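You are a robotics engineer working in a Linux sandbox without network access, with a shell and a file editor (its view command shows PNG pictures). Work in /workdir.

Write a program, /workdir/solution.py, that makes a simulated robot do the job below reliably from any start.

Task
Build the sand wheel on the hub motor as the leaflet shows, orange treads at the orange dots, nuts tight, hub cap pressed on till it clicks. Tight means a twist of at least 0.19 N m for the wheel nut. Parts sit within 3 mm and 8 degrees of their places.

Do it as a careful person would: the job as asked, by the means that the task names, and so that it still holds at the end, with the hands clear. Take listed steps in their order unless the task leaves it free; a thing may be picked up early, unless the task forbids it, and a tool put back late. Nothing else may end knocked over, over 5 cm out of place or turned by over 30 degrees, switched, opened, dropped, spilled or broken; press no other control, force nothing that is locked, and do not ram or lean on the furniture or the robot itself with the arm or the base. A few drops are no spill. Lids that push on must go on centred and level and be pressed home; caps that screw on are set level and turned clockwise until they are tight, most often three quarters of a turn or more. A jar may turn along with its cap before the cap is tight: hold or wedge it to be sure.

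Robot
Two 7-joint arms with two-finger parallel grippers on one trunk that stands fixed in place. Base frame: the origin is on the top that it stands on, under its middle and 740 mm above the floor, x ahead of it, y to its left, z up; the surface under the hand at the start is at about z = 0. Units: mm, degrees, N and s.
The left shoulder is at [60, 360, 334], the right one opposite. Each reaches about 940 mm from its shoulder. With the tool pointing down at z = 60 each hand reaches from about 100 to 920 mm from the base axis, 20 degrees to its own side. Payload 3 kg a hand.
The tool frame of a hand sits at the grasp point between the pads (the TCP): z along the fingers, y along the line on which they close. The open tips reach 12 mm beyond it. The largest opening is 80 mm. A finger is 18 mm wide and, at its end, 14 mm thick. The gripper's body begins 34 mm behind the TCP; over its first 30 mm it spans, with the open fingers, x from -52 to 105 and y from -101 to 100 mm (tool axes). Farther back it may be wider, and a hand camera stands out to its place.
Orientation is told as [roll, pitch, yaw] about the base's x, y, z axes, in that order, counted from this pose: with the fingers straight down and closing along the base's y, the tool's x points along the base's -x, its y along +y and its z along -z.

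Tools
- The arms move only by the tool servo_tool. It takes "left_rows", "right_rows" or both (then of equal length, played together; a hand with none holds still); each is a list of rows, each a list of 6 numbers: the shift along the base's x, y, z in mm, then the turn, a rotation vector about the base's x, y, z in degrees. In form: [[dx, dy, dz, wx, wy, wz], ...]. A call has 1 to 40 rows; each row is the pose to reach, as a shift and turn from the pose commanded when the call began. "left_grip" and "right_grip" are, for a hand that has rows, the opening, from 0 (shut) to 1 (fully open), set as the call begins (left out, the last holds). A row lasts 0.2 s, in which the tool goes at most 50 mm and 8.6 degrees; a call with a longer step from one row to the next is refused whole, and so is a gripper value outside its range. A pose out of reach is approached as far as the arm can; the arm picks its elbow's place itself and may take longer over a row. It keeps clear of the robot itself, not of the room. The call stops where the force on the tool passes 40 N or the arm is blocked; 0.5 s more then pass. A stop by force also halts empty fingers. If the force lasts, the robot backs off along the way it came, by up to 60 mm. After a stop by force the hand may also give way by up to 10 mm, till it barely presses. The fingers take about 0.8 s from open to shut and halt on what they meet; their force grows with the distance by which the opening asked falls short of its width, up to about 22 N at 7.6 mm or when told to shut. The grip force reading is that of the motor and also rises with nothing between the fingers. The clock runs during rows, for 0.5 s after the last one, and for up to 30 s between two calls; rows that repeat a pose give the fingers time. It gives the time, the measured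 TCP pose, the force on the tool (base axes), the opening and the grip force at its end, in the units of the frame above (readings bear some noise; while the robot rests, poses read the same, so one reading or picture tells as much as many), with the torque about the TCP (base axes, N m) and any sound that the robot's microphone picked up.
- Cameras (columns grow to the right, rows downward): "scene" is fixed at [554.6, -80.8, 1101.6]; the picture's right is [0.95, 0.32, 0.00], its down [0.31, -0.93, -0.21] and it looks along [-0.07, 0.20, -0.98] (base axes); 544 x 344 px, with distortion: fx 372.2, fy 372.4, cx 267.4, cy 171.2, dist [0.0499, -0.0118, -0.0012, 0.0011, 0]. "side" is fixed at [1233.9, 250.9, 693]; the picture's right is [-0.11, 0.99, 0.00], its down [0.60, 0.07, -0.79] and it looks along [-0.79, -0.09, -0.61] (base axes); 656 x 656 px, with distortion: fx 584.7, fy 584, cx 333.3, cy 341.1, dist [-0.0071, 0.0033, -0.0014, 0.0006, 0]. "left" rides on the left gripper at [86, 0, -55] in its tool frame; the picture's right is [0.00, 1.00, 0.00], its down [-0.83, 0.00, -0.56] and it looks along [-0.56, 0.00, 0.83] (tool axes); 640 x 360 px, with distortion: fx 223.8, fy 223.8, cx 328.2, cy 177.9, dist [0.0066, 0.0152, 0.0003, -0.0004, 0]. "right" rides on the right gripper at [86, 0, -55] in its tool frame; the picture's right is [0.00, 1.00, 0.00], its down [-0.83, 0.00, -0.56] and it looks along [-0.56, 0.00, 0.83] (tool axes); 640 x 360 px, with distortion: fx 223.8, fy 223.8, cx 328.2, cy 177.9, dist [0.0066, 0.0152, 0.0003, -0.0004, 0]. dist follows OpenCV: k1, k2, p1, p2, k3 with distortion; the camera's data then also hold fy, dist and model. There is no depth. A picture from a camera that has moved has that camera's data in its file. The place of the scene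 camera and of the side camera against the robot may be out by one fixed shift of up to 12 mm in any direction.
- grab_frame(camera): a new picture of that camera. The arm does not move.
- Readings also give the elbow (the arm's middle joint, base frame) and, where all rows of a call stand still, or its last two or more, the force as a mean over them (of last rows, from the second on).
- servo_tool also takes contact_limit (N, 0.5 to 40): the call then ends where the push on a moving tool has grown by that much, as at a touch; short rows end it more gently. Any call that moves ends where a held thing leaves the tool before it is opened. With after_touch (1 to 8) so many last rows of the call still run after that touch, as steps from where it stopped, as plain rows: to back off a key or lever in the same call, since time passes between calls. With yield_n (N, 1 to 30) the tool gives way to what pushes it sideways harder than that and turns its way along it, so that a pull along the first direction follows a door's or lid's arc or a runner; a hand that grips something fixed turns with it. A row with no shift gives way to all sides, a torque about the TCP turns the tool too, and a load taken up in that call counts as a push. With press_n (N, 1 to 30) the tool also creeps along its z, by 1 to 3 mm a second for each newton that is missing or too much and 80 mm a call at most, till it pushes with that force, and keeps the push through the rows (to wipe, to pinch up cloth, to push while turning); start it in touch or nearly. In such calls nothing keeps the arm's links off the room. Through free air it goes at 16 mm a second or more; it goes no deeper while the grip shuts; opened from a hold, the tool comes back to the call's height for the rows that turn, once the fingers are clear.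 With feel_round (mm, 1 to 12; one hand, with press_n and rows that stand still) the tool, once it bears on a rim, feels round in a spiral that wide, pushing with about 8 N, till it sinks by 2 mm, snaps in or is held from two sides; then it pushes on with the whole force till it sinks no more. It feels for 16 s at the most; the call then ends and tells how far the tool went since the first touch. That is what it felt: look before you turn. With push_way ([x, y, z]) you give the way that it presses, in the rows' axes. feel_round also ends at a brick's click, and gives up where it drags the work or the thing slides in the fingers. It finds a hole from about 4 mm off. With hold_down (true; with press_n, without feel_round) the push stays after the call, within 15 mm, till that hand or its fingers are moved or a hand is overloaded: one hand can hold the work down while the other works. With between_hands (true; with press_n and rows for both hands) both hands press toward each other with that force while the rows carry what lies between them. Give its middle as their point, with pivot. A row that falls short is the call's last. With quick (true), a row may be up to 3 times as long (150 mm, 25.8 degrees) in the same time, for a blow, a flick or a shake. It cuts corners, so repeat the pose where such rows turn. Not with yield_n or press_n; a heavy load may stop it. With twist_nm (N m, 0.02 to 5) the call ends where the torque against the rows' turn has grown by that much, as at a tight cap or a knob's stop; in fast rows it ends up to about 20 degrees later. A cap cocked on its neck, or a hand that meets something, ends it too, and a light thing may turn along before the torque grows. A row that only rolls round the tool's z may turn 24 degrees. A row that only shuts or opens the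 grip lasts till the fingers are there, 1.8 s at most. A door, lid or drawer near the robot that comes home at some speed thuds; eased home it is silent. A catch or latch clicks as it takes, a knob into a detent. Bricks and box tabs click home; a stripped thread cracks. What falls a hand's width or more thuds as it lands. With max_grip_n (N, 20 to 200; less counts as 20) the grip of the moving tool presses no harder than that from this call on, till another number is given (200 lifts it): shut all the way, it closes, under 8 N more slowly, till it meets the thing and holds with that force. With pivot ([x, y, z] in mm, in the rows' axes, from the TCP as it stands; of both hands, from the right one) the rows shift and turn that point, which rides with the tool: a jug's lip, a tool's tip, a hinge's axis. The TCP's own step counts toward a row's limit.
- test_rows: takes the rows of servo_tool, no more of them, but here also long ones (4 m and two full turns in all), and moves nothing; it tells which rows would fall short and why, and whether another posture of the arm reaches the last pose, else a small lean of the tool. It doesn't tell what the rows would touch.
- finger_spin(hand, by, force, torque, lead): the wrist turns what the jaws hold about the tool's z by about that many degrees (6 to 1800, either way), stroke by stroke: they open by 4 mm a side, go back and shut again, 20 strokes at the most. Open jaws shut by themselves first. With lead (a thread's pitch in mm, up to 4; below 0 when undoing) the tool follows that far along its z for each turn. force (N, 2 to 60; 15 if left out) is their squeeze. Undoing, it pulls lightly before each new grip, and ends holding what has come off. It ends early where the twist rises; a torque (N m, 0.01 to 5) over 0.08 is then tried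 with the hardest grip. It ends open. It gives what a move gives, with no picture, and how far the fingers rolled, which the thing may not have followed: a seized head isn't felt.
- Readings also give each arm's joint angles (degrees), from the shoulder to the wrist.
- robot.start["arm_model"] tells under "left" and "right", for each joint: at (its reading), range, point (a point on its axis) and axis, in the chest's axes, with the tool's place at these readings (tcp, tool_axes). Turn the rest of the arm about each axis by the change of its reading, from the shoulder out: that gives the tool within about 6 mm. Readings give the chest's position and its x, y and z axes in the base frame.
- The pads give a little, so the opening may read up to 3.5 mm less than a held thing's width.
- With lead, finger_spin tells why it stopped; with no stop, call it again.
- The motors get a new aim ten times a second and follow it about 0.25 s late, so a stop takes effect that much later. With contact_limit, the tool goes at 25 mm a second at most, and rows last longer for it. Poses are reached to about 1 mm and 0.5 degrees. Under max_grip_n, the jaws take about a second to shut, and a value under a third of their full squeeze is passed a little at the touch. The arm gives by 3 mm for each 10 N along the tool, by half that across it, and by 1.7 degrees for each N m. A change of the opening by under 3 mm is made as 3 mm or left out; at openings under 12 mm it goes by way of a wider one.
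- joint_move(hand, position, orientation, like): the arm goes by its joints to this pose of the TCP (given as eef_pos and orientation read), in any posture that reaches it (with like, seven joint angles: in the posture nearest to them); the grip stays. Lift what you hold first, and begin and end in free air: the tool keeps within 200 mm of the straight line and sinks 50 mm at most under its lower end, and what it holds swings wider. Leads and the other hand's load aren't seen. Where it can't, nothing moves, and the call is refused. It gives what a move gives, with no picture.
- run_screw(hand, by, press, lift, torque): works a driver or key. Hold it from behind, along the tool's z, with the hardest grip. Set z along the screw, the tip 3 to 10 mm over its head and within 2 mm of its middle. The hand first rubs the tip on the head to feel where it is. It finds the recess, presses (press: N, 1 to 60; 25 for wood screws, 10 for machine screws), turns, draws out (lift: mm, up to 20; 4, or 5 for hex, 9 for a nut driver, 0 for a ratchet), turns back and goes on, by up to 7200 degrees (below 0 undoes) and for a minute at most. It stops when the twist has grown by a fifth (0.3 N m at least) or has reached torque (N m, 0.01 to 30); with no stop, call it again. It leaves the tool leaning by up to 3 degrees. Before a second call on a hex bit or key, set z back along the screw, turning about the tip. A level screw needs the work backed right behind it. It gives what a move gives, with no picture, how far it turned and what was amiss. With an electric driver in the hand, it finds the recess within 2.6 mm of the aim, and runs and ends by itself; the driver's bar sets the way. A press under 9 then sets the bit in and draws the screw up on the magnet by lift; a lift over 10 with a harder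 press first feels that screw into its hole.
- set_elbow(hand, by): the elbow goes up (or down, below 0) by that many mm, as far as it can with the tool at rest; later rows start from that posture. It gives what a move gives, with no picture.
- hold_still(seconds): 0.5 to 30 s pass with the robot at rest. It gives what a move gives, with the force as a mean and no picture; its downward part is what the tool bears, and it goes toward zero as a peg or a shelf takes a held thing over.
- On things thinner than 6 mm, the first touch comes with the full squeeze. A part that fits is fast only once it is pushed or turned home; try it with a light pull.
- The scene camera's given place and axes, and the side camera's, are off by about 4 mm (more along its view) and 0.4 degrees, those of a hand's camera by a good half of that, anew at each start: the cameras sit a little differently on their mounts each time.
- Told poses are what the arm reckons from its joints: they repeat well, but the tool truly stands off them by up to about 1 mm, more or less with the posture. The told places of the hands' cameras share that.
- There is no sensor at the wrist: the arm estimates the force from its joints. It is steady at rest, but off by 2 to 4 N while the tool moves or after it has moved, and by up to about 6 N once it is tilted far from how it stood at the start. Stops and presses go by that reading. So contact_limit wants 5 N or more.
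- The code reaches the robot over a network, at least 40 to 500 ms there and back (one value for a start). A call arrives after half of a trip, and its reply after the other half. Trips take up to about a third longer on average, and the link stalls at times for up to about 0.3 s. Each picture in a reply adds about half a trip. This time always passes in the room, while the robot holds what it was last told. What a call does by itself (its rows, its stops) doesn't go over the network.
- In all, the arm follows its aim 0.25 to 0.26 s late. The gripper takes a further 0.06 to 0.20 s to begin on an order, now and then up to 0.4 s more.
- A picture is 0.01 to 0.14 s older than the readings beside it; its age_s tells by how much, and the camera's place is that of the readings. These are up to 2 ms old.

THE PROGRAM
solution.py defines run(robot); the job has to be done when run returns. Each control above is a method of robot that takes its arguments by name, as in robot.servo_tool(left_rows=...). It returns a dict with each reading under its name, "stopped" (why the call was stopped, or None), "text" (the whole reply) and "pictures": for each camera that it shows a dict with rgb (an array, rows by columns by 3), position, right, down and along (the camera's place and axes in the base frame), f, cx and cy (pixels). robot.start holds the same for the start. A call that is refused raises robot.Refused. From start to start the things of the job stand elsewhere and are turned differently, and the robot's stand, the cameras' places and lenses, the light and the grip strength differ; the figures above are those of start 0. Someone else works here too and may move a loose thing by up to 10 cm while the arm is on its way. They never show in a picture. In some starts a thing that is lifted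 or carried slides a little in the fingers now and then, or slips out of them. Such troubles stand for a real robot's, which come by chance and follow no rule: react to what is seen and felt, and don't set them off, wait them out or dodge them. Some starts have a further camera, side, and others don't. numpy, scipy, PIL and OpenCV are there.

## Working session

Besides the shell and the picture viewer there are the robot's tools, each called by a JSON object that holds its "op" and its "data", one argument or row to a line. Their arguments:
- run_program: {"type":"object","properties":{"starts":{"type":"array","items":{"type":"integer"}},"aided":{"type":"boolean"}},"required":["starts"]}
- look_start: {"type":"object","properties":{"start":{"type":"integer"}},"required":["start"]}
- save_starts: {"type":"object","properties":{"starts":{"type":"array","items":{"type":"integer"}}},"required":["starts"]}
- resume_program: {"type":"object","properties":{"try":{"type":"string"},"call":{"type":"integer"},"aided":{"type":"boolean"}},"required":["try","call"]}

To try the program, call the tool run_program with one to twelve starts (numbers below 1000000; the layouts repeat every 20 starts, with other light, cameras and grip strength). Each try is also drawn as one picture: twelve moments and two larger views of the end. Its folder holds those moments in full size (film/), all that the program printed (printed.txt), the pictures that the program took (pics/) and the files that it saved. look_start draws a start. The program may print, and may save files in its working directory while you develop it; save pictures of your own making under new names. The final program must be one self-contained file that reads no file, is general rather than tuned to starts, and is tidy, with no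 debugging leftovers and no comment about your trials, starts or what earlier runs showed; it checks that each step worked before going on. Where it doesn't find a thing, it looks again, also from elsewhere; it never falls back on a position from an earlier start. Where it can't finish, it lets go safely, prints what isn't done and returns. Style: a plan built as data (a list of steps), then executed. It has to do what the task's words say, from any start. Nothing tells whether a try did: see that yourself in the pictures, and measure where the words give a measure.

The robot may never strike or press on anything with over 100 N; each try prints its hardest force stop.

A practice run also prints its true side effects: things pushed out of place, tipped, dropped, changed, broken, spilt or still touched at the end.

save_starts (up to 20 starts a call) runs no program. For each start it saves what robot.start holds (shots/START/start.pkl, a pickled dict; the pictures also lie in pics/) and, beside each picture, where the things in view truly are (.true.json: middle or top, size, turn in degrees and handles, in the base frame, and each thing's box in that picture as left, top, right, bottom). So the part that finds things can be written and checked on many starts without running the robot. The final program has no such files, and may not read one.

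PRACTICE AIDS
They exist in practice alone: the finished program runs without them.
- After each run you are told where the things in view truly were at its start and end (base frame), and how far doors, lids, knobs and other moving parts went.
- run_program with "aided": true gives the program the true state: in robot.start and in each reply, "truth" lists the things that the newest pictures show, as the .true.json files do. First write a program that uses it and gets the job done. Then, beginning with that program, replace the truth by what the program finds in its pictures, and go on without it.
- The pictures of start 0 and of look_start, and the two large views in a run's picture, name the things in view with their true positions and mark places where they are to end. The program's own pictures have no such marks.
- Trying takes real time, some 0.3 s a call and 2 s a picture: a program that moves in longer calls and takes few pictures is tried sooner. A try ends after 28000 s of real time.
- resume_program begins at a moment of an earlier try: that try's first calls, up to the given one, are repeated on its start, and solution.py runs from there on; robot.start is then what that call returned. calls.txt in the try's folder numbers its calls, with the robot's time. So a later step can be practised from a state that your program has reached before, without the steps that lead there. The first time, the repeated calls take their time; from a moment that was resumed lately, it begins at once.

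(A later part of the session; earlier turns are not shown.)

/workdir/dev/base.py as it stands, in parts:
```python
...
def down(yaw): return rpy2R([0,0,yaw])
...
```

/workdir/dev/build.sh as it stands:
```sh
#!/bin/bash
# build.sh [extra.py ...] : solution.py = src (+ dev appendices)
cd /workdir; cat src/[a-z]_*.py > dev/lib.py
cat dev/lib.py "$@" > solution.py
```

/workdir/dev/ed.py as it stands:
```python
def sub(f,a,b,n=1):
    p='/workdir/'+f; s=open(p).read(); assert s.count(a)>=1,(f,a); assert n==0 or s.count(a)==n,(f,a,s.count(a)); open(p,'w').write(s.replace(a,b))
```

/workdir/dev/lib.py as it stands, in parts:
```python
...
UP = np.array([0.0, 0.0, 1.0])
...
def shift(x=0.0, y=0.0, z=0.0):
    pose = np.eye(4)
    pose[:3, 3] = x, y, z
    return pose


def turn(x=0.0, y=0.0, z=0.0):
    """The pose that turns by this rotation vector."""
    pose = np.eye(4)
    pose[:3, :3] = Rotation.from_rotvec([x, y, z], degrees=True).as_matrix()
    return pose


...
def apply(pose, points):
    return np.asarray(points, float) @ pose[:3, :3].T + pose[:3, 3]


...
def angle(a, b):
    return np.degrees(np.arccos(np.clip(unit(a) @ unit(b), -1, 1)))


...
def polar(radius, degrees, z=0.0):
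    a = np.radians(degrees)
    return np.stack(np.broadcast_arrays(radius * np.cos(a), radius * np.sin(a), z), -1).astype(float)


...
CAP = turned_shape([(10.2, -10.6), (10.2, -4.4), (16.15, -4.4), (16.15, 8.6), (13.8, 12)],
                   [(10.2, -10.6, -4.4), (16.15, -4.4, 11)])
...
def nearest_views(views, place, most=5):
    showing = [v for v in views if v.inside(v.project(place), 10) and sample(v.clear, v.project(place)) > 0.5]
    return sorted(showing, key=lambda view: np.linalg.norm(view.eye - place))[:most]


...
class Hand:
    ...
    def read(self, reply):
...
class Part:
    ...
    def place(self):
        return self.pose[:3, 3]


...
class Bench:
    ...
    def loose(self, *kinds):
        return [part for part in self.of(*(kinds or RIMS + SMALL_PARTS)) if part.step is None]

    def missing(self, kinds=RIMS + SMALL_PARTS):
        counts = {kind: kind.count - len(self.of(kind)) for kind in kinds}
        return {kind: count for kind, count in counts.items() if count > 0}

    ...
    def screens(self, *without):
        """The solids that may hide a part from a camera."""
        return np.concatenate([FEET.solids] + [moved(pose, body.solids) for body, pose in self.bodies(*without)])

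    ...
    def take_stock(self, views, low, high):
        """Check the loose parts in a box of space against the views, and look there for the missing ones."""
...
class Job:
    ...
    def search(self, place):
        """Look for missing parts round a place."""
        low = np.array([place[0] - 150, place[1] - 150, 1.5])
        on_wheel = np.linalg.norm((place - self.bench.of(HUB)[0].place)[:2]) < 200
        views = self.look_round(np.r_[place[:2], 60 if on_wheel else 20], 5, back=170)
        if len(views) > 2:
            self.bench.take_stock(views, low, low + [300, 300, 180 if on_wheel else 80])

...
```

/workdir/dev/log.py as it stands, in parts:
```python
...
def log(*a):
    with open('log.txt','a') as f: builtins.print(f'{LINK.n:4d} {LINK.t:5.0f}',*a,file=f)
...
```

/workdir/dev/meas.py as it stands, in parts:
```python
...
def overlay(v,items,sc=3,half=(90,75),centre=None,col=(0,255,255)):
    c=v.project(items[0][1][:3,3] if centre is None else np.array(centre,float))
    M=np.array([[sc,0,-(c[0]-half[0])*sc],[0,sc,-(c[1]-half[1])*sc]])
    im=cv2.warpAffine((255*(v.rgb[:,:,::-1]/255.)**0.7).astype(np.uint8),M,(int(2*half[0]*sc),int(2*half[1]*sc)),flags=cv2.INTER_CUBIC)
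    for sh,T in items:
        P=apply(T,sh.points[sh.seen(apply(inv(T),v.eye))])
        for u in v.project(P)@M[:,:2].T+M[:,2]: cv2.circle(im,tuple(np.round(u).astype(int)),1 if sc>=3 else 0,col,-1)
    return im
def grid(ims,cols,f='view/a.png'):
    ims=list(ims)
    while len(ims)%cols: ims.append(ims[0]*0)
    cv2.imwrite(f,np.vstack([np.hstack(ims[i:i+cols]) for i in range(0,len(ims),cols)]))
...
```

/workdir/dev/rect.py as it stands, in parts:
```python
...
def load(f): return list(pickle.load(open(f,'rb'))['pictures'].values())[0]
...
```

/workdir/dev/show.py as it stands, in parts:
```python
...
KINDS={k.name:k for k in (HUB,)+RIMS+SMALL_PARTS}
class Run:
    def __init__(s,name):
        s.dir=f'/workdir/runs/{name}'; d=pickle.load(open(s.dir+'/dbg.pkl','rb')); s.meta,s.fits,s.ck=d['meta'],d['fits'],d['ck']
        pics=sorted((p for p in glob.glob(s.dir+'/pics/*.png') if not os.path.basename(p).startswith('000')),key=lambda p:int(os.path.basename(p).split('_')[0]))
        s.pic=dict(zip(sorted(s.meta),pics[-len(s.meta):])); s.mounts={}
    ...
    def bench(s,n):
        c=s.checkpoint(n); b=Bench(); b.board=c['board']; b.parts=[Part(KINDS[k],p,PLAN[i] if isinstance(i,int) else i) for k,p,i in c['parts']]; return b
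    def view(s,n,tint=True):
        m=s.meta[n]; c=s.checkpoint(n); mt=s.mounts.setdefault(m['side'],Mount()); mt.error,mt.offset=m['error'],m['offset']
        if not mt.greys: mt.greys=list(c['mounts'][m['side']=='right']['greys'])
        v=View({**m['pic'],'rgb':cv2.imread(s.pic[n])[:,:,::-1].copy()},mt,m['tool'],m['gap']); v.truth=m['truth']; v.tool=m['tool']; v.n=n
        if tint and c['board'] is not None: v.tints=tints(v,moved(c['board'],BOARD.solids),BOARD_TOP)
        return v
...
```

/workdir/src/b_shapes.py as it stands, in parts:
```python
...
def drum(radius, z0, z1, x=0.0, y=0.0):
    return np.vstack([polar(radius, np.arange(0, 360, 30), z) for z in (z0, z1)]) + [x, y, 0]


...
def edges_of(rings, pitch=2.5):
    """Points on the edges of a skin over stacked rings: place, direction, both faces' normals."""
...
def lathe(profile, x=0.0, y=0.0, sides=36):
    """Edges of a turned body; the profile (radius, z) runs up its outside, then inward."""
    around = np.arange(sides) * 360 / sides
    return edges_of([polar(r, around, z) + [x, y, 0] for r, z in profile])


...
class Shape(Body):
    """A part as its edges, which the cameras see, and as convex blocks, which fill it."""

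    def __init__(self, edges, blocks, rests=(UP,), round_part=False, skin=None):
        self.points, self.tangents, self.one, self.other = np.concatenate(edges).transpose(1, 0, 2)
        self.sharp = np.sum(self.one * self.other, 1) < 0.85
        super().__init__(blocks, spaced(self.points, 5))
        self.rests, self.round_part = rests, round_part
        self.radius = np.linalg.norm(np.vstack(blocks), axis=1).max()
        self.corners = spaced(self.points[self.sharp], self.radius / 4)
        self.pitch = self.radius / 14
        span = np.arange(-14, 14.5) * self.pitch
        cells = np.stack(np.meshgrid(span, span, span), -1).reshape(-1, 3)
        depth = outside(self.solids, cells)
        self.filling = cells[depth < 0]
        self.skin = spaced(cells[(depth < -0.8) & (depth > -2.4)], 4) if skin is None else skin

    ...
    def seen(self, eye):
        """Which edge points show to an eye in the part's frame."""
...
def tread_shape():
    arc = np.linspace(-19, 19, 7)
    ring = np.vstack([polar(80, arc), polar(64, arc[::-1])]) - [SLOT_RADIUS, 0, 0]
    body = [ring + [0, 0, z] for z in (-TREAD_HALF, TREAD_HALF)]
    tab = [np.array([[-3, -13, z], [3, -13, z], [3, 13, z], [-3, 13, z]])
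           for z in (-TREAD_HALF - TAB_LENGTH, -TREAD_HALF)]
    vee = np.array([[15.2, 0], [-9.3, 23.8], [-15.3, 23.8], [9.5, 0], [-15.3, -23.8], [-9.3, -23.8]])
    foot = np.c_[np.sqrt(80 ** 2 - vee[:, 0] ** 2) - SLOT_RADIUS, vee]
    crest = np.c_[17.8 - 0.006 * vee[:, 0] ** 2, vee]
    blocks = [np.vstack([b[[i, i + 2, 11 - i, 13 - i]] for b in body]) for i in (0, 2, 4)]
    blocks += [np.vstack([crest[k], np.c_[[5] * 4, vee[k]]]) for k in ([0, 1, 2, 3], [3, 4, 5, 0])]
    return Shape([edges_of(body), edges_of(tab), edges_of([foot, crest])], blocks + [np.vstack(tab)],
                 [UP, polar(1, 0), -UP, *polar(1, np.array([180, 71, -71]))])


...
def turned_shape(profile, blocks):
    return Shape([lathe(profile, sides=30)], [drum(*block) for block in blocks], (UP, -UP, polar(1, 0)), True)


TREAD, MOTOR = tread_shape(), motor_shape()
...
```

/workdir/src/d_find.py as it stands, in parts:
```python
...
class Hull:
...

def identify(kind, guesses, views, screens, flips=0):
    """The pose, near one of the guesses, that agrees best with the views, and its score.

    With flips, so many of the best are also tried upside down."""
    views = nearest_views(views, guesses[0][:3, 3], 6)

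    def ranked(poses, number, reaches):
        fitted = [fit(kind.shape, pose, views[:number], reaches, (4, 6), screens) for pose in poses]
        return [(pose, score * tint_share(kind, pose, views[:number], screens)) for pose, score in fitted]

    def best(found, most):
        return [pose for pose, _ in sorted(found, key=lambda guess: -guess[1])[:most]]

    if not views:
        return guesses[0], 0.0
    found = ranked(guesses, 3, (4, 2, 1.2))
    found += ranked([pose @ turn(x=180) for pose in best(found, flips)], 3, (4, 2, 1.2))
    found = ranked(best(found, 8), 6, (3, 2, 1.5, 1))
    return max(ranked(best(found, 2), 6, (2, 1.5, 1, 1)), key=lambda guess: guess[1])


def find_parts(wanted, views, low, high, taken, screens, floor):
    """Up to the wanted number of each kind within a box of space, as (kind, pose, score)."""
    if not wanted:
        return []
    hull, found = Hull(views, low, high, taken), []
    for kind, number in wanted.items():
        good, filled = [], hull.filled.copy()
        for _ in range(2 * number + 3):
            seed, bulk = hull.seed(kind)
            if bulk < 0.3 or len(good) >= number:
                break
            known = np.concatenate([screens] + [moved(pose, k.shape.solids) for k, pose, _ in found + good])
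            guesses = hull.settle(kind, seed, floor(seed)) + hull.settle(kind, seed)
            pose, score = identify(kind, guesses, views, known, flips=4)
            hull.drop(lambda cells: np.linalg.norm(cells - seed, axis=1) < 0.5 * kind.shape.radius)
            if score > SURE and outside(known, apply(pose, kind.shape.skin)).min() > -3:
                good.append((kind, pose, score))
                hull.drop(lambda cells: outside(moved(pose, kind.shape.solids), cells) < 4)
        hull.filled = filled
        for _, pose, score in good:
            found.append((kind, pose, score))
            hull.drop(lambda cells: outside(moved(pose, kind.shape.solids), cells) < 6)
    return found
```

{"op": "run_program", "data": {
  "starts": [30,31,32,33,34,35,36,37,38,39],
  "aided": true
}}

```text
start 30: the program ran to its end; ended at 91 s after 74 calls; force stops 0; side effects: none; picture: runs/022_start30/film.png
truly, at the start (base frame, mm): slotted rim middle [788.0, -101.0, 25.0], turned -180.0 degrees; orange tread middle [687.0, 89.0, 41.0], turned 90.0 degrees; black tread middle [770.0, 89.0, 41.0], turned 90.0 degrees; black tread middle [559.0, 62.0, 40.0], turned -56.0 degrees; orange tread middle [535.0, 165.0, 25.0], turned -46.0 degrees; black tread middle [808.0, 257.0, 14.0], turned 101.0 degrees; black tread middle [650.0, 223.0, 29.0], turned -62.0 degrees; orange tread middle [213.0, 89.0, 41.0], turned 90.0 degrees; black tread middle [296.0, 89.0, 41.0], turned 90.0 degrees; black tread middle [130.0, 89.0, 41.0], turned 90.0 degrees; outer rim middle [188.0, -38.0, 23.0], turned 165.0 degrees; wheel nut middle [295.0, 235.0, 12.0], turned 110.0 degrees; wheel nut middle [268.0, 149.0, 23.0], turned 74.0 degrees; wheel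 nut middle [217.0, 214.0, 12.0], turned 37.0 degrees; hub cap middle [161.0, 236.0, 12.0], turned -42.0 degrees; wheel leaflet middle [348.0, -248.0, 133.0], turned 179.0 degrees
truly, at the end (base frame, mm): slotted rim middle [788.0, -101.0, 25.0], turned -180.0 degrees; orange tread middle [687.0, 89.0, 41.0], turned 90.0 degrees; black tread middle [770.0, 89.0, 41.0], turned 90.0 degrees; black tread middle [559.0, 62.0, 40.0], turned -56.0 degrees; orange tread middle [535.0, 165.0, 25.0], turned -46.0 degrees; black tread middle [808.0, 257.0, 14.0], turned 101.0 degrees; black tread middle [650.0, 223.0, 29.0], turned -62.0 degrees; orange tread middle [213.0, 89.0, 41.0], turned 90.0 degrees; black tread middle [296.0, 89.0, 41.0], turned 90.0 degrees; black tread middle [130.0, 89.0, 41.0], turned 90.0 degrees; outer rim middle [188.0, -38.0, 23.0], turned 165.0 degrees; wheel nut middle [295.0, 235.0, 12.0], turned 110.0 degrees; wheel nut middle [268.0, 149.0, 23.0], turned 74.0 degrees; wheel nut middle [217.0, 214.0, 12.0], turned 37.0 degrees; hub cap middle [161.0, 236.0, 12.0], turned -42.0 degrees; duster middle [939.0, 106.0, 17.0], its own corners [[972.0, 78.0, 1.0], [849.0, 43.0, 4.0], [849.0, 72.0, 1.0], [983.0, 211.0, 2.0]], 33% lying open
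done 3/28 troubles 0 cpu 6 real 71 MB 149

start 31: the program ran to its end; ended at 90 s after 77 calls; force stops 0; side effects: none; picture: runs/022_start31/film.png
truly, at the start (base frame, mm): slotted rim middle [762.0, -38.0, 25.0], turned -160.0 degrees; orange tread middle [737.0, 89.0, 41.0], turned 90.0 degrees; black tread middle [820.0, 89.0, 41.0], turned 90.0 degrees; black tread middle [589.0, 74.0, 26.0], turned 132.0 degrees; orange tread middle [609.0, 247.0, 29.0], turned -58.0 degrees; black tread middle [820.0, 155.0, 41.0], turned 90.0 degrees; black tread middle [737.0, 155.0, 41.0], turned 90.0 degrees; orange tread middle [263.0, 89.0, 41.0], turned 90.0 degrees; black tread middle [346.0, 89.0, 41.0], turned 90.0 degrees; black tread middle [180.0, 89.0, 41.0], turned 90.0 degrees; outer rim middle [238.0, -38.0, 23.0], turned 165.0 degrees; wheel nut middle [361.0, 186.0, 23.0], turned -51.0 degrees; wheel nut middle [307.0, 168.0, 23.0], turned -101.0 degrees; wheel nut middle [228.0, 238.0, 12.0], turned 154.0 degrees; hub cap middle [127.0, 165.0, 14.0], turned -35.0 degrees; wheel leaflet middle [541.0, -270.0, 133.0], turned -179.0 degrees
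truly, at the end (base frame, mm): slotted rim middle [762.0, -38.0, 25.0], turned -160.0 degrees; orange tread middle [737.0, 89.0, 41.0], turned 90.0 degrees; black tread middle [820.0, 89.0, 41.0], turned 90.0 degrees; black tread middle [589.0, 74.0, 26.0], turned 132.0 degrees; orange tread middle [609.0, 247.0, 29.0], turned -58.0 degrees; black tread middle [820.0, 155.0, 41.0], turned 90.0 degrees; black tread middle [737.0, 155.0, 41.0], turned 90.0 degrees; orange tread middle [263.0, 89.0, 41.0], turned 90.0 degrees; black tread middle [346.0, 89.0, 41.0], turned 90.0 degrees; black tread middle [180.0, 89.0, 41.0], turned 90.0 degrees; outer rim middle [238.0, -38.0, 23.0], turned 165.0 degrees; wheel nut middle [361.0, 186.0, 23.0], turned -51.0 degrees; wheel nut middle [307.0, 168.0, 23.0], turned -101.0 degrees; wheel nut middle [228.0, 238.0, 12.0], turned 154.0 degrees; hub cap middle [127.0, 165.0, 14.0], turned -35.0 degrees; duster middle [989.0, 106.0, 17.0], its own corners [[1022.0, 78.0, 1.0], [899.0, 43.0, 4.0], [899.0, 72.0, 1.0], [1033.0, 211.0, 2.0]], 33% lying open
done 3/28 troubles 0 cpu 6 real 71 MB 146

start 32: the program ran to its end; ended at 97 s after 74 calls; force stops 0; side effects: none; picture: runs/022_start32/film.png
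truly, at the start (base frame, mm): slotted rim middle [778.0, -87.0, 25.0], turned -179.0 degrees; orange tread middle [687.0, 89.0, 41.0], turned 90.0 degrees; black tread middle [770.0, 89.0, 41.0], turned 90.0 degrees; black tread middle [604.0, 89.0, 41.0], turned 90.0 degrees; orange tread middle [607.0, 252.0, 29.0], turned 146.0 degrees; black tread middle [810.0, 155.0, 40.0], turned -3.0 degrees; black tread middle [637.0, 174.0, 40.0], turned 160.0 degrees; orange tread middle [213.0, 89.0, 41.0], turned 90.0 degrees; black tread middle [296.0, 89.0, 41.0], turned 90.0 degrees; black tread middle [130.0, 89.0, 41.0], turned 90.0 degrees; outer rim middle [188.0, -38.0, 23.0], turned 165.0 degrees; wheel nut middle [304.0, 161.0, 23.0], turned 118.0 degrees; wheel nut middle [270.0, 241.0, 12.0], turned 24.0 degrees; wheel nut middle [171.0, 235.0, 12.0], turned -100.0 degrees; hub cap middle [104.0, 214.0, 12.0], turned 50.0 degrees; wheel leaflet middle [426.0, -271.0, 133.0], turned -177.0 degrees
truly, at the end (base frame, mm): slotted rim middle [778.0, -87.0, 25.0], turned -179.0 degrees; orange tread middle [687.0, 89.0, 41.0], turned 90.0 degrees; black tread middle [770.0, 89.0, 41.0], turned 90.0 degrees; black tread middle [604.0, 89.0, 41.0], turned 90.0 degrees; orange tread middle [607.0, 252.0, 29.0], turned 146.0 degrees; black tread middle [810.0, 155.0, 40.0], turned -3.0 degrees; black tread middle [637.0, 174.0, 40.0], turned 160.0 degrees; orange tread middle [213.0, 89.0, 41.0], turned 90.0 degrees; black tread middle [296.0, 89.0, 41.0], turned 90.0 degrees; black tread middle [130.0, 89.0, 41.0], turned 90.0 degrees; outer rim middle [188.0, -38.0, 23.0], turned 165.0 degrees; wheel nut middle [304.0, 161.0, 23.0], turned 118.0 degrees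; wheel nut middle [270.0, 241.0, 12.0], turned 24.0 degrees; wheel nut middle [171.0, 235.0, 12.0], turned -100.0 degrees; hub cap middle [104.0, 214.0, 12.0], turned 50.0 degrees; duster middle [939.0, 106.0, 17.0], its own corners [[972.0, 78.0, 1.0], [849.0, 43.0, 4.0], [849.0, 72.0, 1.0], [983.0, 211.0, 2.0]], 33% lying open
done 3/28 troubles 0 cpu 6 real 75 MB 149

start 33: the program ran to its end; ended at 122 s after 74 calls; force stops 0; side effects: none; picture: runs/022_start33/film.png
truly, at the start (base frame, mm): slotted rim middle [712.0, -38.0, 25.0], turned -160.0 degrees; orange tread middle [687.0, 90.0, 41.0], turned 90.0 degrees; black tread middle [770.0, 90.0, 41.0], turned 90.0 degrees; black tread middle [604.0, 89.0, 41.0], turned 90.0 degrees; orange tread middle [532.0, 117.0, 40.0], turned 140.0 degrees; black tread middle [765.0, 248.0, 14.0], turned 5.0 degrees; black tread middle [670.0, 209.0, 29.0], turned -106.0 degrees; orange tread middle [213.0, 89.0, 41.0], turned 90.0 degrees; black tread middle [296.0, 89.0, 41.0], turned 90.0 degrees; black tread middle [130.0, 89.0, 41.0], turned 90.0 degrees; outer rim middle [188.0, -38.0, 23.0], turned 165.0 degrees; wheel nut middle [315.0, 241.0, 12.0], turned -90.0 degrees; wheel nut middle [245.0, 253.0, 12.0], turned -60.0 degrees; wheel nut middle [196.0, 188.0, 23.0], turned -30.0 degrees; hub cap middle [109.0, 227.0, 12.0], turned 102.0 degrees; hub motor middle [450.0, 10.0, 71.0], turned -180.0 degrees
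truly, at the end (base frame, mm): slotted rim middle [712.0, -38.0, 25.0], turned -160.0 degrees; orange tread middle [687.0, 90.0, 41.0], turned 90.0 degrees; black tread middle [770.0, 90.0, 41.0], turned 90.0 degrees; black tread middle [604.0, 89.0, 41.0], turned 90.0 degrees; orange tread middle [532.0, 117.0, 40.0], turned 140.0 degrees; black tread middle [765.0, 248.0, 14.0], turned 5.0 degrees; black tread middle [670.0, 209.0, 29.0], turned -106.0 degrees; orange tread middle [213.0, 89.0, 41.0], turned 90.0 degrees; black tread middle [296.0, 89.0, 41.0], turned 90.0 degrees; black tread middle [130.0, 89.0, 41.0], turned 90.0 degrees; outer rim middle [188.0, -38.0, 23.0], turned 165.0 degrees; wheel nut middle [315.0, 241.0, 12.0], turned -90.0 degrees; wheel nut middle [245.0, 253.0, 12.0], turned -60.0 degrees; wheel nut middle [196.0, 188.0, 23.0], turned -30.0 degrees; hub cap middle [109.0, 227.0, 12.0], turned 102.0 degrees; duster middle [939.0, 107.0, 17.0], its own corners [[971.0, 78.0, 1.0], [849.0, 43.0, 4.0], [849.0, 72.0, 1.0], [983.0, 212.0, 2.0]], 33% lying open
done 3/28 troubles 0 cpu 6 real 91 MB 149

start 34: the program ran to its end; ended at 91 s after 74 calls; force stops 0; side effects: none; picture: runs/022_start34/film.png
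truly, at the start (base frame, mm): slotted rim middle [712.0, -38.0, 25.0], turned -160.0 degrees; orange tread middle [687.0, 89.0, 41.0], turned 90.0 degrees; black tread middle [770.0, 89.0, 41.0], turned 90.0 degrees; black tread middle [559.0, 70.0, 40.0], turned -80.0 degrees; orange tread middle [542.0, 129.0, 25.0], turned 173.0 degrees; black tread middle [757.0, 213.0, 20.0], turned 127.0 degrees; black tread middle [635.0, 125.0, 25.0], turned -170.0 degrees; orange tread middle [213.0, 89.0, 41.0], turned 90.0 degrees; black tread middle [357.0, 75.0, 25.0], turned 10.0 degrees; black tread middle [130.0, 89.0, 41.0], turned 90.0 degrees; outer rim middle [188.0, -38.0, 23.0], turned 165.0 degrees; wheel nut middle [315.0, 152.0, 23.0], turned 180.0 degrees; wheel nut middle [292.0, 236.0, 12.0], turned 91.0 degrees; wheel nut middle [213.0, 208.0, 12.0], turned 174.0 degrees; hub cap middle [33.0, 172.0, 12.0], turned -164.0 degrees; wheel leaflet middle [468.0, -276.0, 133.0], turned 171.0 degrees
truly, at the end (base frame, mm): slotted rim middle [712.0, -38.0, 25.0], turned -160.0 degrees; orange tread middle [687.0, 89.0, 41.0], turned 90.0 degrees; black tread middle [770.0, 89.0, 41.0], turned 90.0 degrees; black tread middle [559.0, 70.0, 40.0], turned -80.0 degrees; orange tread middle [542.0, 129.0, 25.0], turned 173.0 degrees; black tread middle [757.0, 213.0, 20.0], turned 127.0 degrees; black tread middle [635.0, 125.0, 25.0], turned -170.0 degrees; orange tread middle [213.0, 89.0, 41.0], turned 90.0 degrees; black tread middle [357.0, 75.0, 25.0], turned 10.0 degrees; black tread middle [130.0, 89.0, 41.0], turned 90.0 degrees; outer rim middle [188.0, -38.0, 23.0], turned 165.0 degrees; wheel nut middle [315.0, 152.0, 23.0], turned 180.0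 degrees; wheel nut middle [292.0, 236.0, 12.0], turned 91.0 degrees; wheel nut middle [213.0, 208.0, 12.0], turned 174.0 degrees; hub cap middle [33.0, 172.0, 12.0], turned -164.0 degrees; duster middle [939.0, 106.0, 17.0], its own corners [[972.0, 78.0, 1.0], [849.0, 43.0, 4.0], [849.0, 72.0, 1.0], [983.0, 211.0, 2.0]], 33% lying open
done 3/28 troubles 0 cpu 6 real 72 MB 149

start 35: the program ran to its end; ended at 111 s after 74 calls; force stops 0; side effects: none; picture: runs/022_start35/film.png
truly, at the start (base frame, mm): slotted rim middle [712.0, -38.0, 25.0], turned -160.0 degrees; orange tread middle [687.0, 89.0, 41.0], turned 90.0 degrees; black tread middle [787.0, 113.0, 40.0], turned -17.0 degrees; black tread middle [604.0, 89.0, 41.0], turned 90.0 degrees; orange tread middle [630.0, 236.0, 29.0], turned 92.0 degrees; black tread middle [775.0, 242.0, 24.0], turned -179.0 degrees; black tread middle [731.0, 244.0, 14.0], turned 70.0 degrees; orange tread middle [213.0, 89.0, 41.0], turned 90.0 degrees; black tread middle [352.0, 65.0, 25.0], turned -146.0 degrees; black tread middle [130.0, 89.0, 41.0], turned 90.0 degrees; outer rim middle [188.0, -38.0, 23.0], turned 165.0 degrees; wheel nut middle [310.0, 132.0, 23.0], turned 97.0 degrees; wheel nut middle [240.0, 202.0, 12.0], turned -85.0 degrees; wheel nut middle [195.0, 152.0, 23.0], turned 180.0 degrees; hub cap middle [77.0, 180.0, 14.0], turned 154.0 degrees; hub motor middle [450.0, 10.0, 71.0], turned 180.0 degrees
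truly, at the end (base frame, mm): slotted rim middle [712.0, -38.0, 25.0], turned -160.0 degrees; orange tread middle [687.0, 89.0, 41.0], turned 90.0 degrees; black tread middle [787.0, 113.0, 40.0], turned -17.0 degrees; black tread middle [604.0, 89.0, 41.0], turned 90.0 degrees; orange tread middle [630.0, 236.0, 29.0], turned 92.0 degrees; black tread middle [775.0, 242.0, 24.0], turned -179.0 degrees; black tread middle [731.0, 244.0, 14.0], turned 70.0 degrees; orange tread middle [213.0, 89.0, 41.0], turned 90.0 degrees; black tread middle [352.0, 65.0, 25.0], turned -146.0 degrees; black tread middle [130.0, 89.0, 41.0], turned 90.0 degrees; outer rim middle [188.0, -38.0, 23.0], turned 165.0 degrees; wheel nut middle [310.0, 132.0, 23.0], turned 97.0 degrees; wheel nut middle [195.0, 152.0, 23.0], turned 180.0 degrees; hub cap middle [77.0, 180.0, 14.0], turned 154.0 degrees; duster middle [939.0, 106.0, 17.0], its own corners [[972.0, 78.0, 1.0], [849.0, 43.0, 4.0], [849.0, 72.0, 1.0], [983.0, 211.0, 2.0]], 33% lying open; hub motor middle [450.0, 10.0, 71.0], turned 180.0 degrees
done 3/28 troubles 0 cpu 6 real 86 MB 150

start 36: the program ran to its end; ended at 98 s after 77 calls; force stops 0; side effects: none; picture: runs/022_start36/film.png
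truly, at the start (base frame, mm): slotted rim middle [762.0, -38.0, 25.0], turned -160.0 degrees; orange tread middle [740.0, 131.0, 34.0], turned -92.0 degrees; black tread middle [820.0, 89.0, 41.0], turned 90.0 degrees; black tread middle [654.0, 89.0, 41.0], turned 90.0 degrees; orange tread middle [680.0, 254.0, 14.0], turned -150.0 degrees; black tread middle [800.0, 248.0, 14.0], turned -100.0 degrees; black tread middle [738.0, 189.0, 23.0], turned -133.0 degrees; orange tread middle [263.0, 89.0, 41.0], turned 90.0 degrees; black tread middle [346.0, 89.0, 41.0], turned 90.0 degrees; black tread middle [180.0, 89.0, 41.0], turned 90.0 degrees; outer rim middle [238.0, -38.0, 23.0], turned 165.0 degrees; wheel nut middle [349.0, 163.0, 23.0], turned 172.0 degrees; wheel nut middle [318.0, 238.0, 12.0], turned 11.0 degrees; wheel nut middle [270.0, 223.0, 12.0], turned -65.0 degrees; hub cap middle [169.0, 212.0, 12.0], turned -172.0 degrees; wheel leaflet middle [501.0, -264.0, 133.0], turned 177.0 degrees
truly, at the end (base frame, mm): slotted rim middle [762.0, -38.0, 25.0], turned -160.0 degrees; orange tread middle [740.0, 131.0, 34.0], turned -92.0 degrees; black tread middle [820.0, 89.0, 41.0], turned 90.0 degrees; black tread middle [654.0, 89.0, 41.0], turned 90.0 degrees; orange tread middle [680.0, 254.0, 14.0], turned -150.0 degrees; black tread middle [800.0, 248.0, 14.0], turned -100.0 degrees; black tread middle [738.0, 189.0, 23.0], turned -133.0 degrees; orange tread middle [263.0, 89.0, 41.0], turned 90.0 degrees; black tread middle [346.0, 89.0, 41.0], turned 90.0 degrees; black tread middle [180.0, 89.0, 41.0], turned 90.0 degrees; outer rim middle [238.0, -38.0, 23.0], turned 165.0 degrees; wheel nut middle [349.0, 163.0, 23.0], turned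 172.0 degrees; wheel nut middle [318.0, 238.0, 12.0], turned 11.0 degrees; wheel nut middle [270.0, 223.0, 12.0], turned -65.0 degrees; hub cap middle [169.0, 212.0, 12.0], turned -172.0 degrees; duster middle [989.0, 106.0, 17.0], its own corners [[1022.0, 78.0, 1.0], [899.0, 43.0, 4.0], [899.0, 72.0, 1.0], [1033.0, 211.0, 2.0]], 33% lying open
done 3/28 troubles 0 cpu 6 real 77 MB 147

start 37: the program ran to its end; ended at 111 s after 74 calls; force stops 0; side effects: none; picture: runs/022_start37/film.png
truly, at the start (base frame, mm): slotted rim middle [712.0, -38.0, 25.0], turned -160.0 degrees; orange tread middle [687.0, 90.0, 41.0], turned 90.0 degrees; black tread middle [770.0, 90.0, 41.0], turned 90.0 degrees; black tread middle [556.0, 65.0, 40.0], turned 137.0 degrees; orange tread middle [601.0, 230.0, 14.0], turned 71.0 degrees; black tread middle [799.0, 188.0, 40.0], turned 103.0 degrees; black tread middle [663.0, 211.0, 29.0], turned 69.0 degrees; orange tread middle [213.0, 89.0, 41.0], turned 90.0 degrees; black tread middle [296.0, 89.0, 41.0], turned 90.0 degrees; black tread middle [130.0, 89.0, 41.0], turned 90.0 degrees; outer rim middle [188.0, -38.0, 23.0], turned 165.0 degrees; wheel nut middle [318.0, 178.0, 23.0], turned -150.0 degrees; wheel nut middle [273.0, 216.0, 12.0], turned -80.0 degrees; wheel nut middle [166.0, 250.0, 12.0], turned 51.0 degrees; hub cap middle [80.0, 235.0, 12.0], turned 89.0 degrees; wheel leaflet middle [435.0, -274.0, 133.0], turned 178.0 degrees
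truly, at the end (base frame, mm): slotted rim middle [712.0, -38.0, 25.0], turned -160.0 degrees; orange tread middle [687.0, 90.0, 41.0], turned 90.0 degrees; black tread middle [770.0, 90.0, 41.0], turned 90.0 degrees; black tread middle [556.0, 65.0, 40.0], turned 137.0 degrees; orange tread middle [601.0, 230.0, 14.0], turned 71.0 degrees; black tread middle [799.0, 188.0, 40.0], turned 103.0 degrees; black tread middle [663.0, 211.0, 29.0], turned 69.0 degrees; orange tread middle [213.0, 89.0, 41.0], turned 90.0 degrees; black tread middle [296.0, 89.0, 41.0], turned 90.0 degrees; black tread middle [130.0, 89.0, 41.0], turned 90.0 degrees; outer rim middle [188.0, -38.0, 23.0], turned 165.0 degrees; wheel nut middle [318.0, 178.0, 23.0], turned -150.0 degrees; wheel nut middle [273.0, 216.0, 12.0], turned -80.0 degrees; wheel nut middle [166.0, 250.0, 12.0], turned 51.0 degrees; hub cap middle [80.0, 235.0, 12.0], turned 89.0 degrees; duster middle [939.0, 107.0, 17.0], its own corners [[971.0, 78.0, 1.0], [849.0, 43.0, 4.0], [849.0, 72.0, 1.0], [983.0, 212.0, 2.0]], 33% lying open
done 3/28 troubles 0 cpu 6 real 86 MB 148

start 38: the program ran to its end; ended at 110 s after 74 calls; force stops 0; side effects: none; picture: runs/022_start38/film.png
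truly, at the start (base frame, mm): slotted rim middle [712.0, -38.0, 25.0], turned -160.0 degrees; orange tread middle [687.0, 89.0, 41.0], turned 90.0 degrees; black tread middle [770.0, 89.0, 41.0], turned 90.0 degrees; black tread middle [568.0, 47.0, 40.0], turned 90.0 degrees; orange tread middle [506.0, 151.0, 40.0], turned 110.0 degrees; black tread middle [716.0, 170.0, 31.0], turned -118.0 degrees; black tread middle [624.0, 218.0, 14.0], turned -131.0 degrees; orange tread middle [213.0, 89.0, 41.0], turned 90.0 degrees; black tread middle [352.0, 69.0, 25.0], turned 21.0 degrees; black tread middle [130.0, 89.0, 41.0], turned 90.0 degrees; outer rim middle [188.0, -38.0, 23.0], turned 165.0 degrees; wheel nut middle [315.0, 152.0, 23.0], turned 180.0 degrees; wheel nut middle [299.0, 250.0, 12.0], turned -136.0 degrees; wheel nut middle [157.0, 203.0, 12.0], turned 11.0 degrees; hub cap middle [85.0, 203.0, 14.0], turned -48.0 degrees; wheel leaflet middle [414.0, -287.0, 133.0], turned -180.0 degrees
truly, at the end (base frame, mm): slotted rim middle [712.0, -38.0, 25.0], turned -160.0 degrees; orange tread middle [687.0, 89.0, 41.0], turned 90.0 degrees; black tread middle [770.0, 89.0, 41.0], turned 90.0 degrees; black tread middle [568.0, 47.0, 40.0], turned 90.0 degrees; orange tread middle [506.0, 151.0, 40.0], turned 110.0 degrees; black tread middle [716.0, 170.0, 31.0], turned -118.0 degrees; black tread middle [624.0, 218.0, 14.0], turned -131.0 degrees; orange tread middle [213.0, 89.0, 41.0], turned 90.0 degrees; black tread middle [352.0, 69.0, 25.0], turned 21.0 degrees; black tread middle [130.0, 89.0, 41.0], turned 90.0 degrees; outer rim middle [188.0, -38.0, 23.0], turned 165.0 degrees; wheel nut middle [315.0, 152.0, 23.0], turned 180.0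 degrees; wheel nut middle [299.0, 250.0, 12.0], turned -136.0 degrees; wheel nut middle [157.0, 203.0, 12.0], turned 11.0 degrees; hub cap middle [85.0, 203.0, 14.0], turned -48.0 degrees; duster middle [939.0, 106.0, 17.0], its own corners [[972.0, 78.0, 1.0], [849.0, 43.0, 4.0], [849.0, 72.0, 1.0], [983.0, 211.0, 2.0]], 33% lying open
done 3/28 troubles 0 cpu 6 real 84 MB 149

start 39: the program ran to its end; ended at 119 s after 74 calls; force stops 0; side effects: none; picture: runs/022_start39/film.png
truly, at the start (base frame, mm): slotted rim middle [712.0, -38.0, 25.0], turned -160.0 degrees; orange tread middle [687.0, 90.0, 41.0], turned 90.0 degrees; black tread middle [772.0, 139.0, 32.0], turned 157.0 degrees; black tread middle [604.0, 89.0, 41.0], turned 90.0 degrees; orange tread middle [589.0, 277.0, 14.0], turned 25.0 degrees; black tread middle [782.0, 237.0, 24.0], turned -140.0 degrees; black tread middle [660.0, 253.0, 14.0], turned -18.0 degrees; orange tread middle [213.0, 89.0, 41.0], turned 90.0 degrees; black tread middle [296.0, 89.0, 41.0], turned 90.0 degrees; black tread middle [130.0, 89.0, 41.0], turned 90.0 degrees; outer rim middle [188.0, -38.0, 23.0], turned 165.0 degrees; wheel nut middle [275.0, 224.0, 12.0], turned -23.0 degrees; wheel nut middle [255.0, 152.0, 23.0], turned -180.0 degrees; wheel nut middle [183.0, 230.0, 13.0], turned 14.0 degrees; hub cap middle [83.0, 235.0, 12.0], turned 159.0 degrees; hub motor middle [450.0, 10.0, 71.0], turned -180.0 degrees
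truly, at the end (base frame, mm): slotted rim middle [712.0, -38.0, 25.0], turned -160.0 degrees; orange tread middle [687.0, 90.0, 41.0], turned 90.0 degrees; black tread middle [772.0, 139.0, 32.0], turned 157.0 degrees; black tread middle [604.0, 89.0, 41.0], turned 90.0 degrees; orange tread middle [589.0, 277.0, 14.0], turned 25.0 degrees; black tread middle [782.0, 237.0, 24.0], turned -140.0 degrees; black tread middle [660.0, 253.0, 14.0], turned -18.0 degrees; orange tread middle [213.0, 89.0, 41.0], turned 90.0 degrees; black tread middle [296.0, 89.0, 41.0], turned 90.0 degrees; black tread middle [130.0, 89.0, 41.0], turned 90.0 degrees; outer rim middle [188.0, -38.0, 23.0], turned 165.0 degrees; wheel nut middle [275.0, 224.0, 12.0], turned -23.0 degrees; wheel nut middle [255.0, 152.0, 23.0], turned -180.0 degrees; wheel nut middle [183.0, 230.0, 13.0], turned 14.0 degrees; hub cap middle [83.0, 235.0, 12.0], turned 159.0 degrees; duster middle [939.0, 107.0, 17.0], its own corners [[971.0, 78.0, 1.0], [849.0, 43.0, 4.0], [849.0, 72.0, 1.0], [983.0, 212.0, 2.0]], 33% lying open
done 3/28 troubles 0 cpu 6 real 89 MB 149
```

```bash
cd /workdir
grep -h mounts runs/02[12]_*/log.txt | cut -c20-150; cat > dev/ev.py <<'E'
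# ev.py N ... : run the finder on the survey datasets
import sys; args=sys.argv[1:]; sys.argv=['x']; exec(open('/workdir/dev/show.py').read())
import time,re
cv2.setNumThreads(1); np.set_printoptions(precision=1)
def terr(kind,pose,truth):
    c=apply(pose,[3.6,0,-3.85] if kind.shape is TREAD else [0,0,{'slotted rim':6,'outer rim':1.5,'hub motor':14}.get(kind.name,0)])
    T=[t for t in truth if t['name']==kind.name]
    if not T: return 99,0,None
    t=min(T,key=lambda t:np.linalg.norm(c-t['centre'])); return np.linalg.norm(c-t['centre']),angle(pose[:3,2],UP)-t['tilt'],t
def dataset(n):
    R=Run(glob.glob(f'/workdir/runs/02[12]_start{n}')[0].split('/')[-1])
    ns=eval(re.search(r'stock \d+ views (\[.*\])',open(R.dir+'/log.txt').read()).group(1))
    views=[R.view(k) for k in ns]; b=R.bench(ns[0])
    truth=list({(t['name'],tuple(t['centre'])):t for v in views for t in v.truth if t['name'] in KINDS}.values())
    return R,views,b,truth
for n in args:
    R,views,b,truth=dataset(int(n)); t0=time.time()
    b.take_stock(views,np.array([0,-140,1.5]),np.array([930,340,75])); t0=time.time()-t0; out=[]; seen=[]; low={}
    for p in b.loose():
        e,a,t=terr(p.kind,p.pose,truth); sc=identify(p.kind,[p.pose],views,b.screens(p))[1]
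        if e>2.5 or abs(a)>5: out.append(f'WRONG {p.kind.name} {p.place.round()} e{e:.1f} a{a:.0f} sc{sc:.2f}')
        else: seen.append(t['centre']); low[p.kind.name[0:2]]=min(low.get(p.kind.name[0:2],1),round(float(sc),2))
    if b.missing(): out+=[f"MISS {t['name']} {t['centre']} t{t['tilt']}" for t in truth if t['name']!='hub motor' and min(np.linalg.norm(np.subtract(t['centre'],c)) for c in seen)>3]
    print(n,f'{t0:.0f}s',*[f'{k}{v}' for k,v in low.items()],*out,flush=True)
    pickle.dump([(p.kind.name,p.pose) for p in b.parts],open(f'/workdir/dev/lay{int(n)%20}.pkl','wb'))
E
python3 - <<'E'
exec(open('/workdir/dev/ed.py').read())
sub('src/d_find.py','def identify(kind, guesses, views, screens, flips=0):','def identify(kind, guesses, views, screens, doubt=0.0):')
sub('src/d_find.py','With flips, so many of the best are also tried upside down."""','''While the score stays under doubt, the turned-over poses that look much the same are tried too."""''')
sub('src/d_find.py','''    def best(found, most):
        return [pose for pose, _ in sorted(found, key=lambda guess: -guess[1])[:most]]

    if not views:
        return guesses[0], 0.0
    found = ranked(guesses, 3, (4, 2, 1.2))
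    found += ranked([pose @ turn(x=180) for pose in best(found, flips)], 3, (4, 2, 1.2))
    found = ranked(best(found, 8), 6, (3, 2, 1.5, 1))
    return max(ranked(best(found, 2), 6, (2, 1.5, 1, 1)), key=lambda guess: guess[1])
''','''    def best_of(poses):
        for number, reaches, most in ((3, (4, 2, 1.2), 8), (6, (3, 2, 1.5, 1), 2), (6, (2, 1.5, 1, 1), 1)):
            found = sorted(scored(poses, number, reaches), key=lambda guess: -guess[1])
            poses = [pose for pose, _ in found[:most]]
        return found[0]

    if not views:
        return guesses[0], 0.0
    pose, score = best_of(guesses)
    while 0.1 < score < doubt:
        twin, better = best_of([pose @ twin for twin in kind.shape.twins])
        if better < score + 0.01:
            break
        pose, score = twin, better
    return pose, score
''')
sub('src/d_find.py','def ranked(','def scored(')
sub('src/d_find.py','known, flips=4)','known, doubt=1.0)')
sub('src/b_shapes.py','''    def __init__(self, edges, blocks, rests=(UP,), round_part=False, skin=None):''','''    def __init__(self, edges, blocks, rests=(UP,), twins=(), round_part=False, skin=None):''')
sub('src/b_shapes.py','self.rests, self.round_part = rests, round_part','self.rests, self.twins, self.round_part = rests, twins, round_part')
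sub('src/b_shapes.py','''    return Shape([edges_of(body), edges_of(tab), edges_of([foot, crest])], blocks + [np.vstack(tab)],
                 [UP, polar(1, 0), -UP, *polar(1, np.array([180, 71, -71]))])''','''    twins = [shift(x) @ turn(y=over) @ turn(x=a) for over, x in ((0, 0), (180, 0), (180, 5), (180, 10))
             for a in range(0, 360, 90)]
    return Shape([edges_of(body), edges_of(tab), edges_of([foot, crest])], blocks + [np.vstack(tab)],
                 [polar(1, 0), -UP, *polar(1, np.array([180, 71, -71])), UP], twins[1:])''')
sub('src/b_shapes.py','''    return Shape([lathe(profile, sides=30)], [drum(*block) for block in blocks], (UP, -UP, polar(1, 0)), True)''','''    twins = [turn(x=180)] + [turn(z=a) @ turn(x=90) for a in range(0, 360, 60)]
    return Shape([lathe(profile, sides=30)], [drum(*block) for block in blocks], (UP, -UP, polar(1, 0)), twins, True)''')
E
bash dev/build.sh; (python3 dev/ev.py 20 22 24 26 28 30 32 34 36 38 > /tmp/e1.txt 2>&1 &) ; (python3 dev/ev.py 21 23 25 27 29 31 33 35 37 39 > /tmp/e2.txt 2>&1 &); sleep 570; cat /tmp/e1.txt /tmp/e2.txt
```

```text
s [-1.74, 0.31, -2.69, -0.08, 0.12, 0.08] [-1.09, -0.31, 2.38, 0.07, 0.18, 0.07] [0.1 0.3 0.5] terr [0.2 0.5 0.4] tilt 0/0 -0.16
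s [-0.04, -2.31, -1.24, -0.12, 0.18, 0.13] [-1.25, -0.39, 3.8, -0.12, 0.02, 0.18] [ 0.2 -0.9 -0.1] terr [ 0.  -0.1 -0.2] tilt 0/0 -
s [1.56, -0.01, -1.21, -0.06, 0.16, 0.03] [0.68, 1.29, 1.39, -0.03, 0.17, 0.02] [ 0.1 -0.6  0.1] terr [-0.   0.2  0. ] tilt 0/0 -0.
s [-0.07, -0.98, -1.25, -0.2, 0.27, 0.07] [-0.78, -0.24, -4.87, 0.08, 0.07, -0.07] [0.6 0.2 0.2] terr [-0.3 -0.1 -0.3] tilt 0/0 -0.
s [2.29, -0.73, 6.05, -0.22, 0.03, 0.03] [-2.36, 1.94, -3.37, -0.2, -0.07, -0.11] [-0.4  0.  -0. ] terr [ 0.1  0.  -0. ] tilt 0/0 -
s [1.14, -1.49, 1.4, 0.0, 0.18, -0.01] [0.58, -0.21, -0.93, -0.19, -0.01, 0.13] [0.9 0.  0.2] terr [ 0.3 -0.3  0. ] tilt 0/0 -0.08
s [1.23, 0.17, 1.24, -0.3, 0.28, 0.22] [-0.35, 0.44, 0.34, 0.01, 0.26, -0.03] [-0.8 -0.4  0.4] terr [-0.4  0.1  0.1] tilt 0/0 -0.05
s [0.02, -1.91, 2.91, 0.08, 0.13, 0.19] [1.92, 0.26, 2.19, 0.01, 0.29, 0.11] [-0.7  0.   0.1] terr [-0.3  0.1 -0.1] tilt 0/0 -0.08
s [0.68, 0.16, -3.7, -0.02, -0.1, -0.01] [0.12, -0.64, -1.63, -0.07, 0.11, 0.08] [-0.   0.6  0.1] terr [0.4 0.4 0.1] tilt 0/0 -0.07
s [1.8, 0.93, 1.62, -0.15, 0.3, -0.02] [2.42, 1.01, 1.46, -0.3, 0.08, -0.06] [-0.4  0.4  0.1] terr [ 0.1  0.  -0.4] tilt 0/0 -0.27
s [-0.13, 1.04, -0.74, -0.1, 0.13, 0.02] [-1.29, 0.42, -1.23, -0.11, 0.16, 0.02] [0.  0.6 0.1] terr [0.3 0.  0. ] tilt 0/0 -0.02
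s [1.17, 1.24, -1.91, -0.09, 0.11, 0.13] [1.48, -0.9, -3.7, 0.16, 0.18, -0.02] [ 0.  -0.9  0.1] terr [ 0.1  0.9 -0.1] tilt 0/0 -0.1
s [2.62, 0.81, -5.26, 0.01, 0.15, 0.0] [2.11, -0.38, 4.53, 0.02, 0.24, 0.1] [ 0.3 -0.3  0.5] terr [ 0.5  0.1 -0. ] tilt 0/0 -0.06
s [0.39, -0.23, -1.99, 0.02, 0.07, -0.12] [1.86, 0.65, 1.43, -0.24, 0.09, 0.1] [ 0.6 -0.3  0.1] terr [-0.3  0.3 -0.1] tilt 0/0 -0.0
s [-1.01, -0.86, -0.76, -0.08, 0.31, 0.18] [-0.16, -1.18, 4.66, -0.2, 0.15, -0.0] [-0.2  0.5  0.1] terr [ 1.  -0.1 -0.1] tilt 0/0 -
s [0.79, -2.48, -0.05, 0.11, 0.09, 0.04] [0.95, 2.51, 2.41, -0.07, 0.16, 0.22] [-0.4 -0.4 -0. ] terr [-0.2  0.3  0.1] tilt 0/0 0.16
s [0.87, 1.37, -2.93, -0.19, 0.11, 0.01] [0.59, 0.72, -0.2, -0.2, -0.04, 0.14] [-0.2  0.2  0.4] terr [-0.1  0.4 -0.1] tilt 0/0 0.05
s [-2.06, -0.84, 1.6, -0.21, -0.0, -0.03] [-0.05, 0.77, -1.2, -0.27, -0.03, 0.0] [1.  0.1 0.1] terr [ 0.6  0.4 -0. ] tilt 0/0 -0.14
s [0.31, 0.83, 2.53, -0.18, 0.06, 0.01] [1.96, 0.53, -2.59, -0.12, 0.06, 0.01] [-0.4 -0.2 -0.2] terr [ 0.8 -0.1 -0.4] tilt 0/0 -0.1
s [-1.45, -0.1, -0.15, 0.05, -0.05, 0.04] [1.89, -1.37, 3.95, -0.1, 0.35, 0.09] [-0.3  0.8  0. ] terr [-0.2  0.2 -0.2] tilt 0/0 -0.
20 65s sl0.7 ou0.54 or0.53 hu0.5 bl0.53 wh0.58
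22 59s sl0.65 ou0.5 or0.53 bl0.49 wh0.48 WRONG hub cap [ 70. 177.   9.] e2.7 a0 sc0.48
24 78s sl0.59 ou0.5 or0.5 bl0.51 wh0.53 WRONG hub cap [128. 208.   9.] e2.7 a0 sc0.52
26 65s sl0.66 ou0.52 or0.56 hu0.51 bl0.52 wh0.52
28 64s sl0.67 ou0.53 or0.54 hu0.57 bl0.51 wh0.61
30 61s sl0.63 ou0.54 or0.55 bl0.5 wh0.56 WRONG hub cap [161. 236.   9.] e2.7 a0 sc0.55
32 57s sl0.6 ou0.5 or0.52 bl0.49 wh0.54 WRONG hub cap [104. 215.   9.] e2.6 a0 sc0.45
34 62s sl0.63 ou0.52 or0.51 bl0.44 wh0.57 WRONG hub cap [ 35. 173.   9.] e4.0 a-180 sc0.60
21 62s sl0.69 ou0.54 or0.54 hu0.55 bl0.57 wh0.58
23 63s sl0.63 ou0.5 or0.48 bl0.41 wh0.5 WRONG hub cap [139. 248.   9.] e3.3 a-180 sc0.52
25 90s sl0.73 ou0.51 or0.53 bl0.54 wh0.55 WRONG hub cap [ 44. 138.   9.] e3.6 a-180 sc0.57 MISS wheel nut [315.0, 152.0, 23.0] t0 MISS hub cap [43.0, 138.0, 12.0] t180
27 89s sl0.67 ou0.52 or0.53 hu0.54 bl0.5 wh0.54 MISS wheel nut [315.0, 152.0, 23.0] t0
29 64s sl0.64 ou0.5 or0.5 hu0.58 bl0.42 wh0.52
31 63s sl0.67 ou0.53 or0.5 hu0.51 bl0.44 wh0.52
33 65s sl0.64 ou0.49 or0.5 bl0.47 wh0.48 WRONG hub cap [107. 228.   9.] e3.0 a0 sc0.46
```

```bash
cd /workdir && sleep 100; tail -n 3 /tmp/e1.txt /tmp/e2.txt; cat > /tmp/a.py <<'E'
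import sys; sys.argv=['x']; exec(open('/workdir/dev/ev.py').read())
ims=[]
for n in (22,30,34,23,28):
    R,views,b,truth=dataset(n); t=[t for t in truth if t['name']=='hub cap'][0]; print(n,t)
    P=[p for k,p in pickle.load(open(f'dev/lay{n%20}.pkl','rb')) if k=='hub cap'][0]
    vs=nearest_views(views,P[:3,3],6)
    ims+=[overlay(v,[(CAP,P)],5,(22,20)) for v in (vs+vs+vs)[:6]]
grid(ims,6)
E
python3 /tmp/a.py
```

```text
==> /tmp/e1.txt <==
34 62s sl0.63 ou0.52 or0.51 bl0.44 wh0.57 WRONG hub cap [ 35. 173.   9.] e4.0 a-180 sc0.60
36 62s sl0.69 ou0.54 or0.54 hu0.55 bl0.54 wh0.59
38 62s sl0.64 ou0.49 or0.46 bl0.41 wh0.51 WRONG hub cap [ 88. 202.  12.] e3.6 a-0 sc0.44

==> /tmp/e2.txt <==
33 65s sl0.64 ou0.49 or0.5 bl0.47 wh0.48 WRONG hub cap [107. 228.   9.] e3.0 a0 sc0.46
35 54s sl0.64 ou0.52 or0.49 hu0.45 bl0.41 wh0.49
37 56s sl0.68 ou0.55 or0.54 hu0.55 bl0.52 wh0.59
22 {'name': 'hub cap', 'centre': [71.0, 176.0, 12.0], 'size': [33.0, 33.0, 24.0], 'yaw': -40.0, 'tilt': 0, 'foot_top_z': [0.0, 24.0]}
30 {'name': 'hub cap', 'centre': [161.0, 236.0, 12.0], 'size': [33.0, 33.0, 24.0], 'yaw': -42.0, 'tilt': 0, 'foot_top_z': [0.0, 24.0]}
34 {'name': 'hub cap', 'centre': [33.0, 172.0, 12.0], 'size': [33.0, 33.0, 24.0], 'yaw': -164.0, 'tilt': 180, 'foot_top_z': [0.0, 24.0]}
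23 {'name': 'hub cap', 'centre': [138.0, 247.0, 12.0], 'size': [33.0, 33.0, 24.0], 'yaw': -103.0, 'tilt': 180, 'foot_top_z': [0.0, 24.0]}
28 {'name': 'hub cap', 'centre': [147.0, 204.0, 14.0], 'size': [33.0, 33.0, 24.0], 'yaw': 61.0, 'tilt': 13, 'foot_top_z': [-3.0, 31.0]}
```

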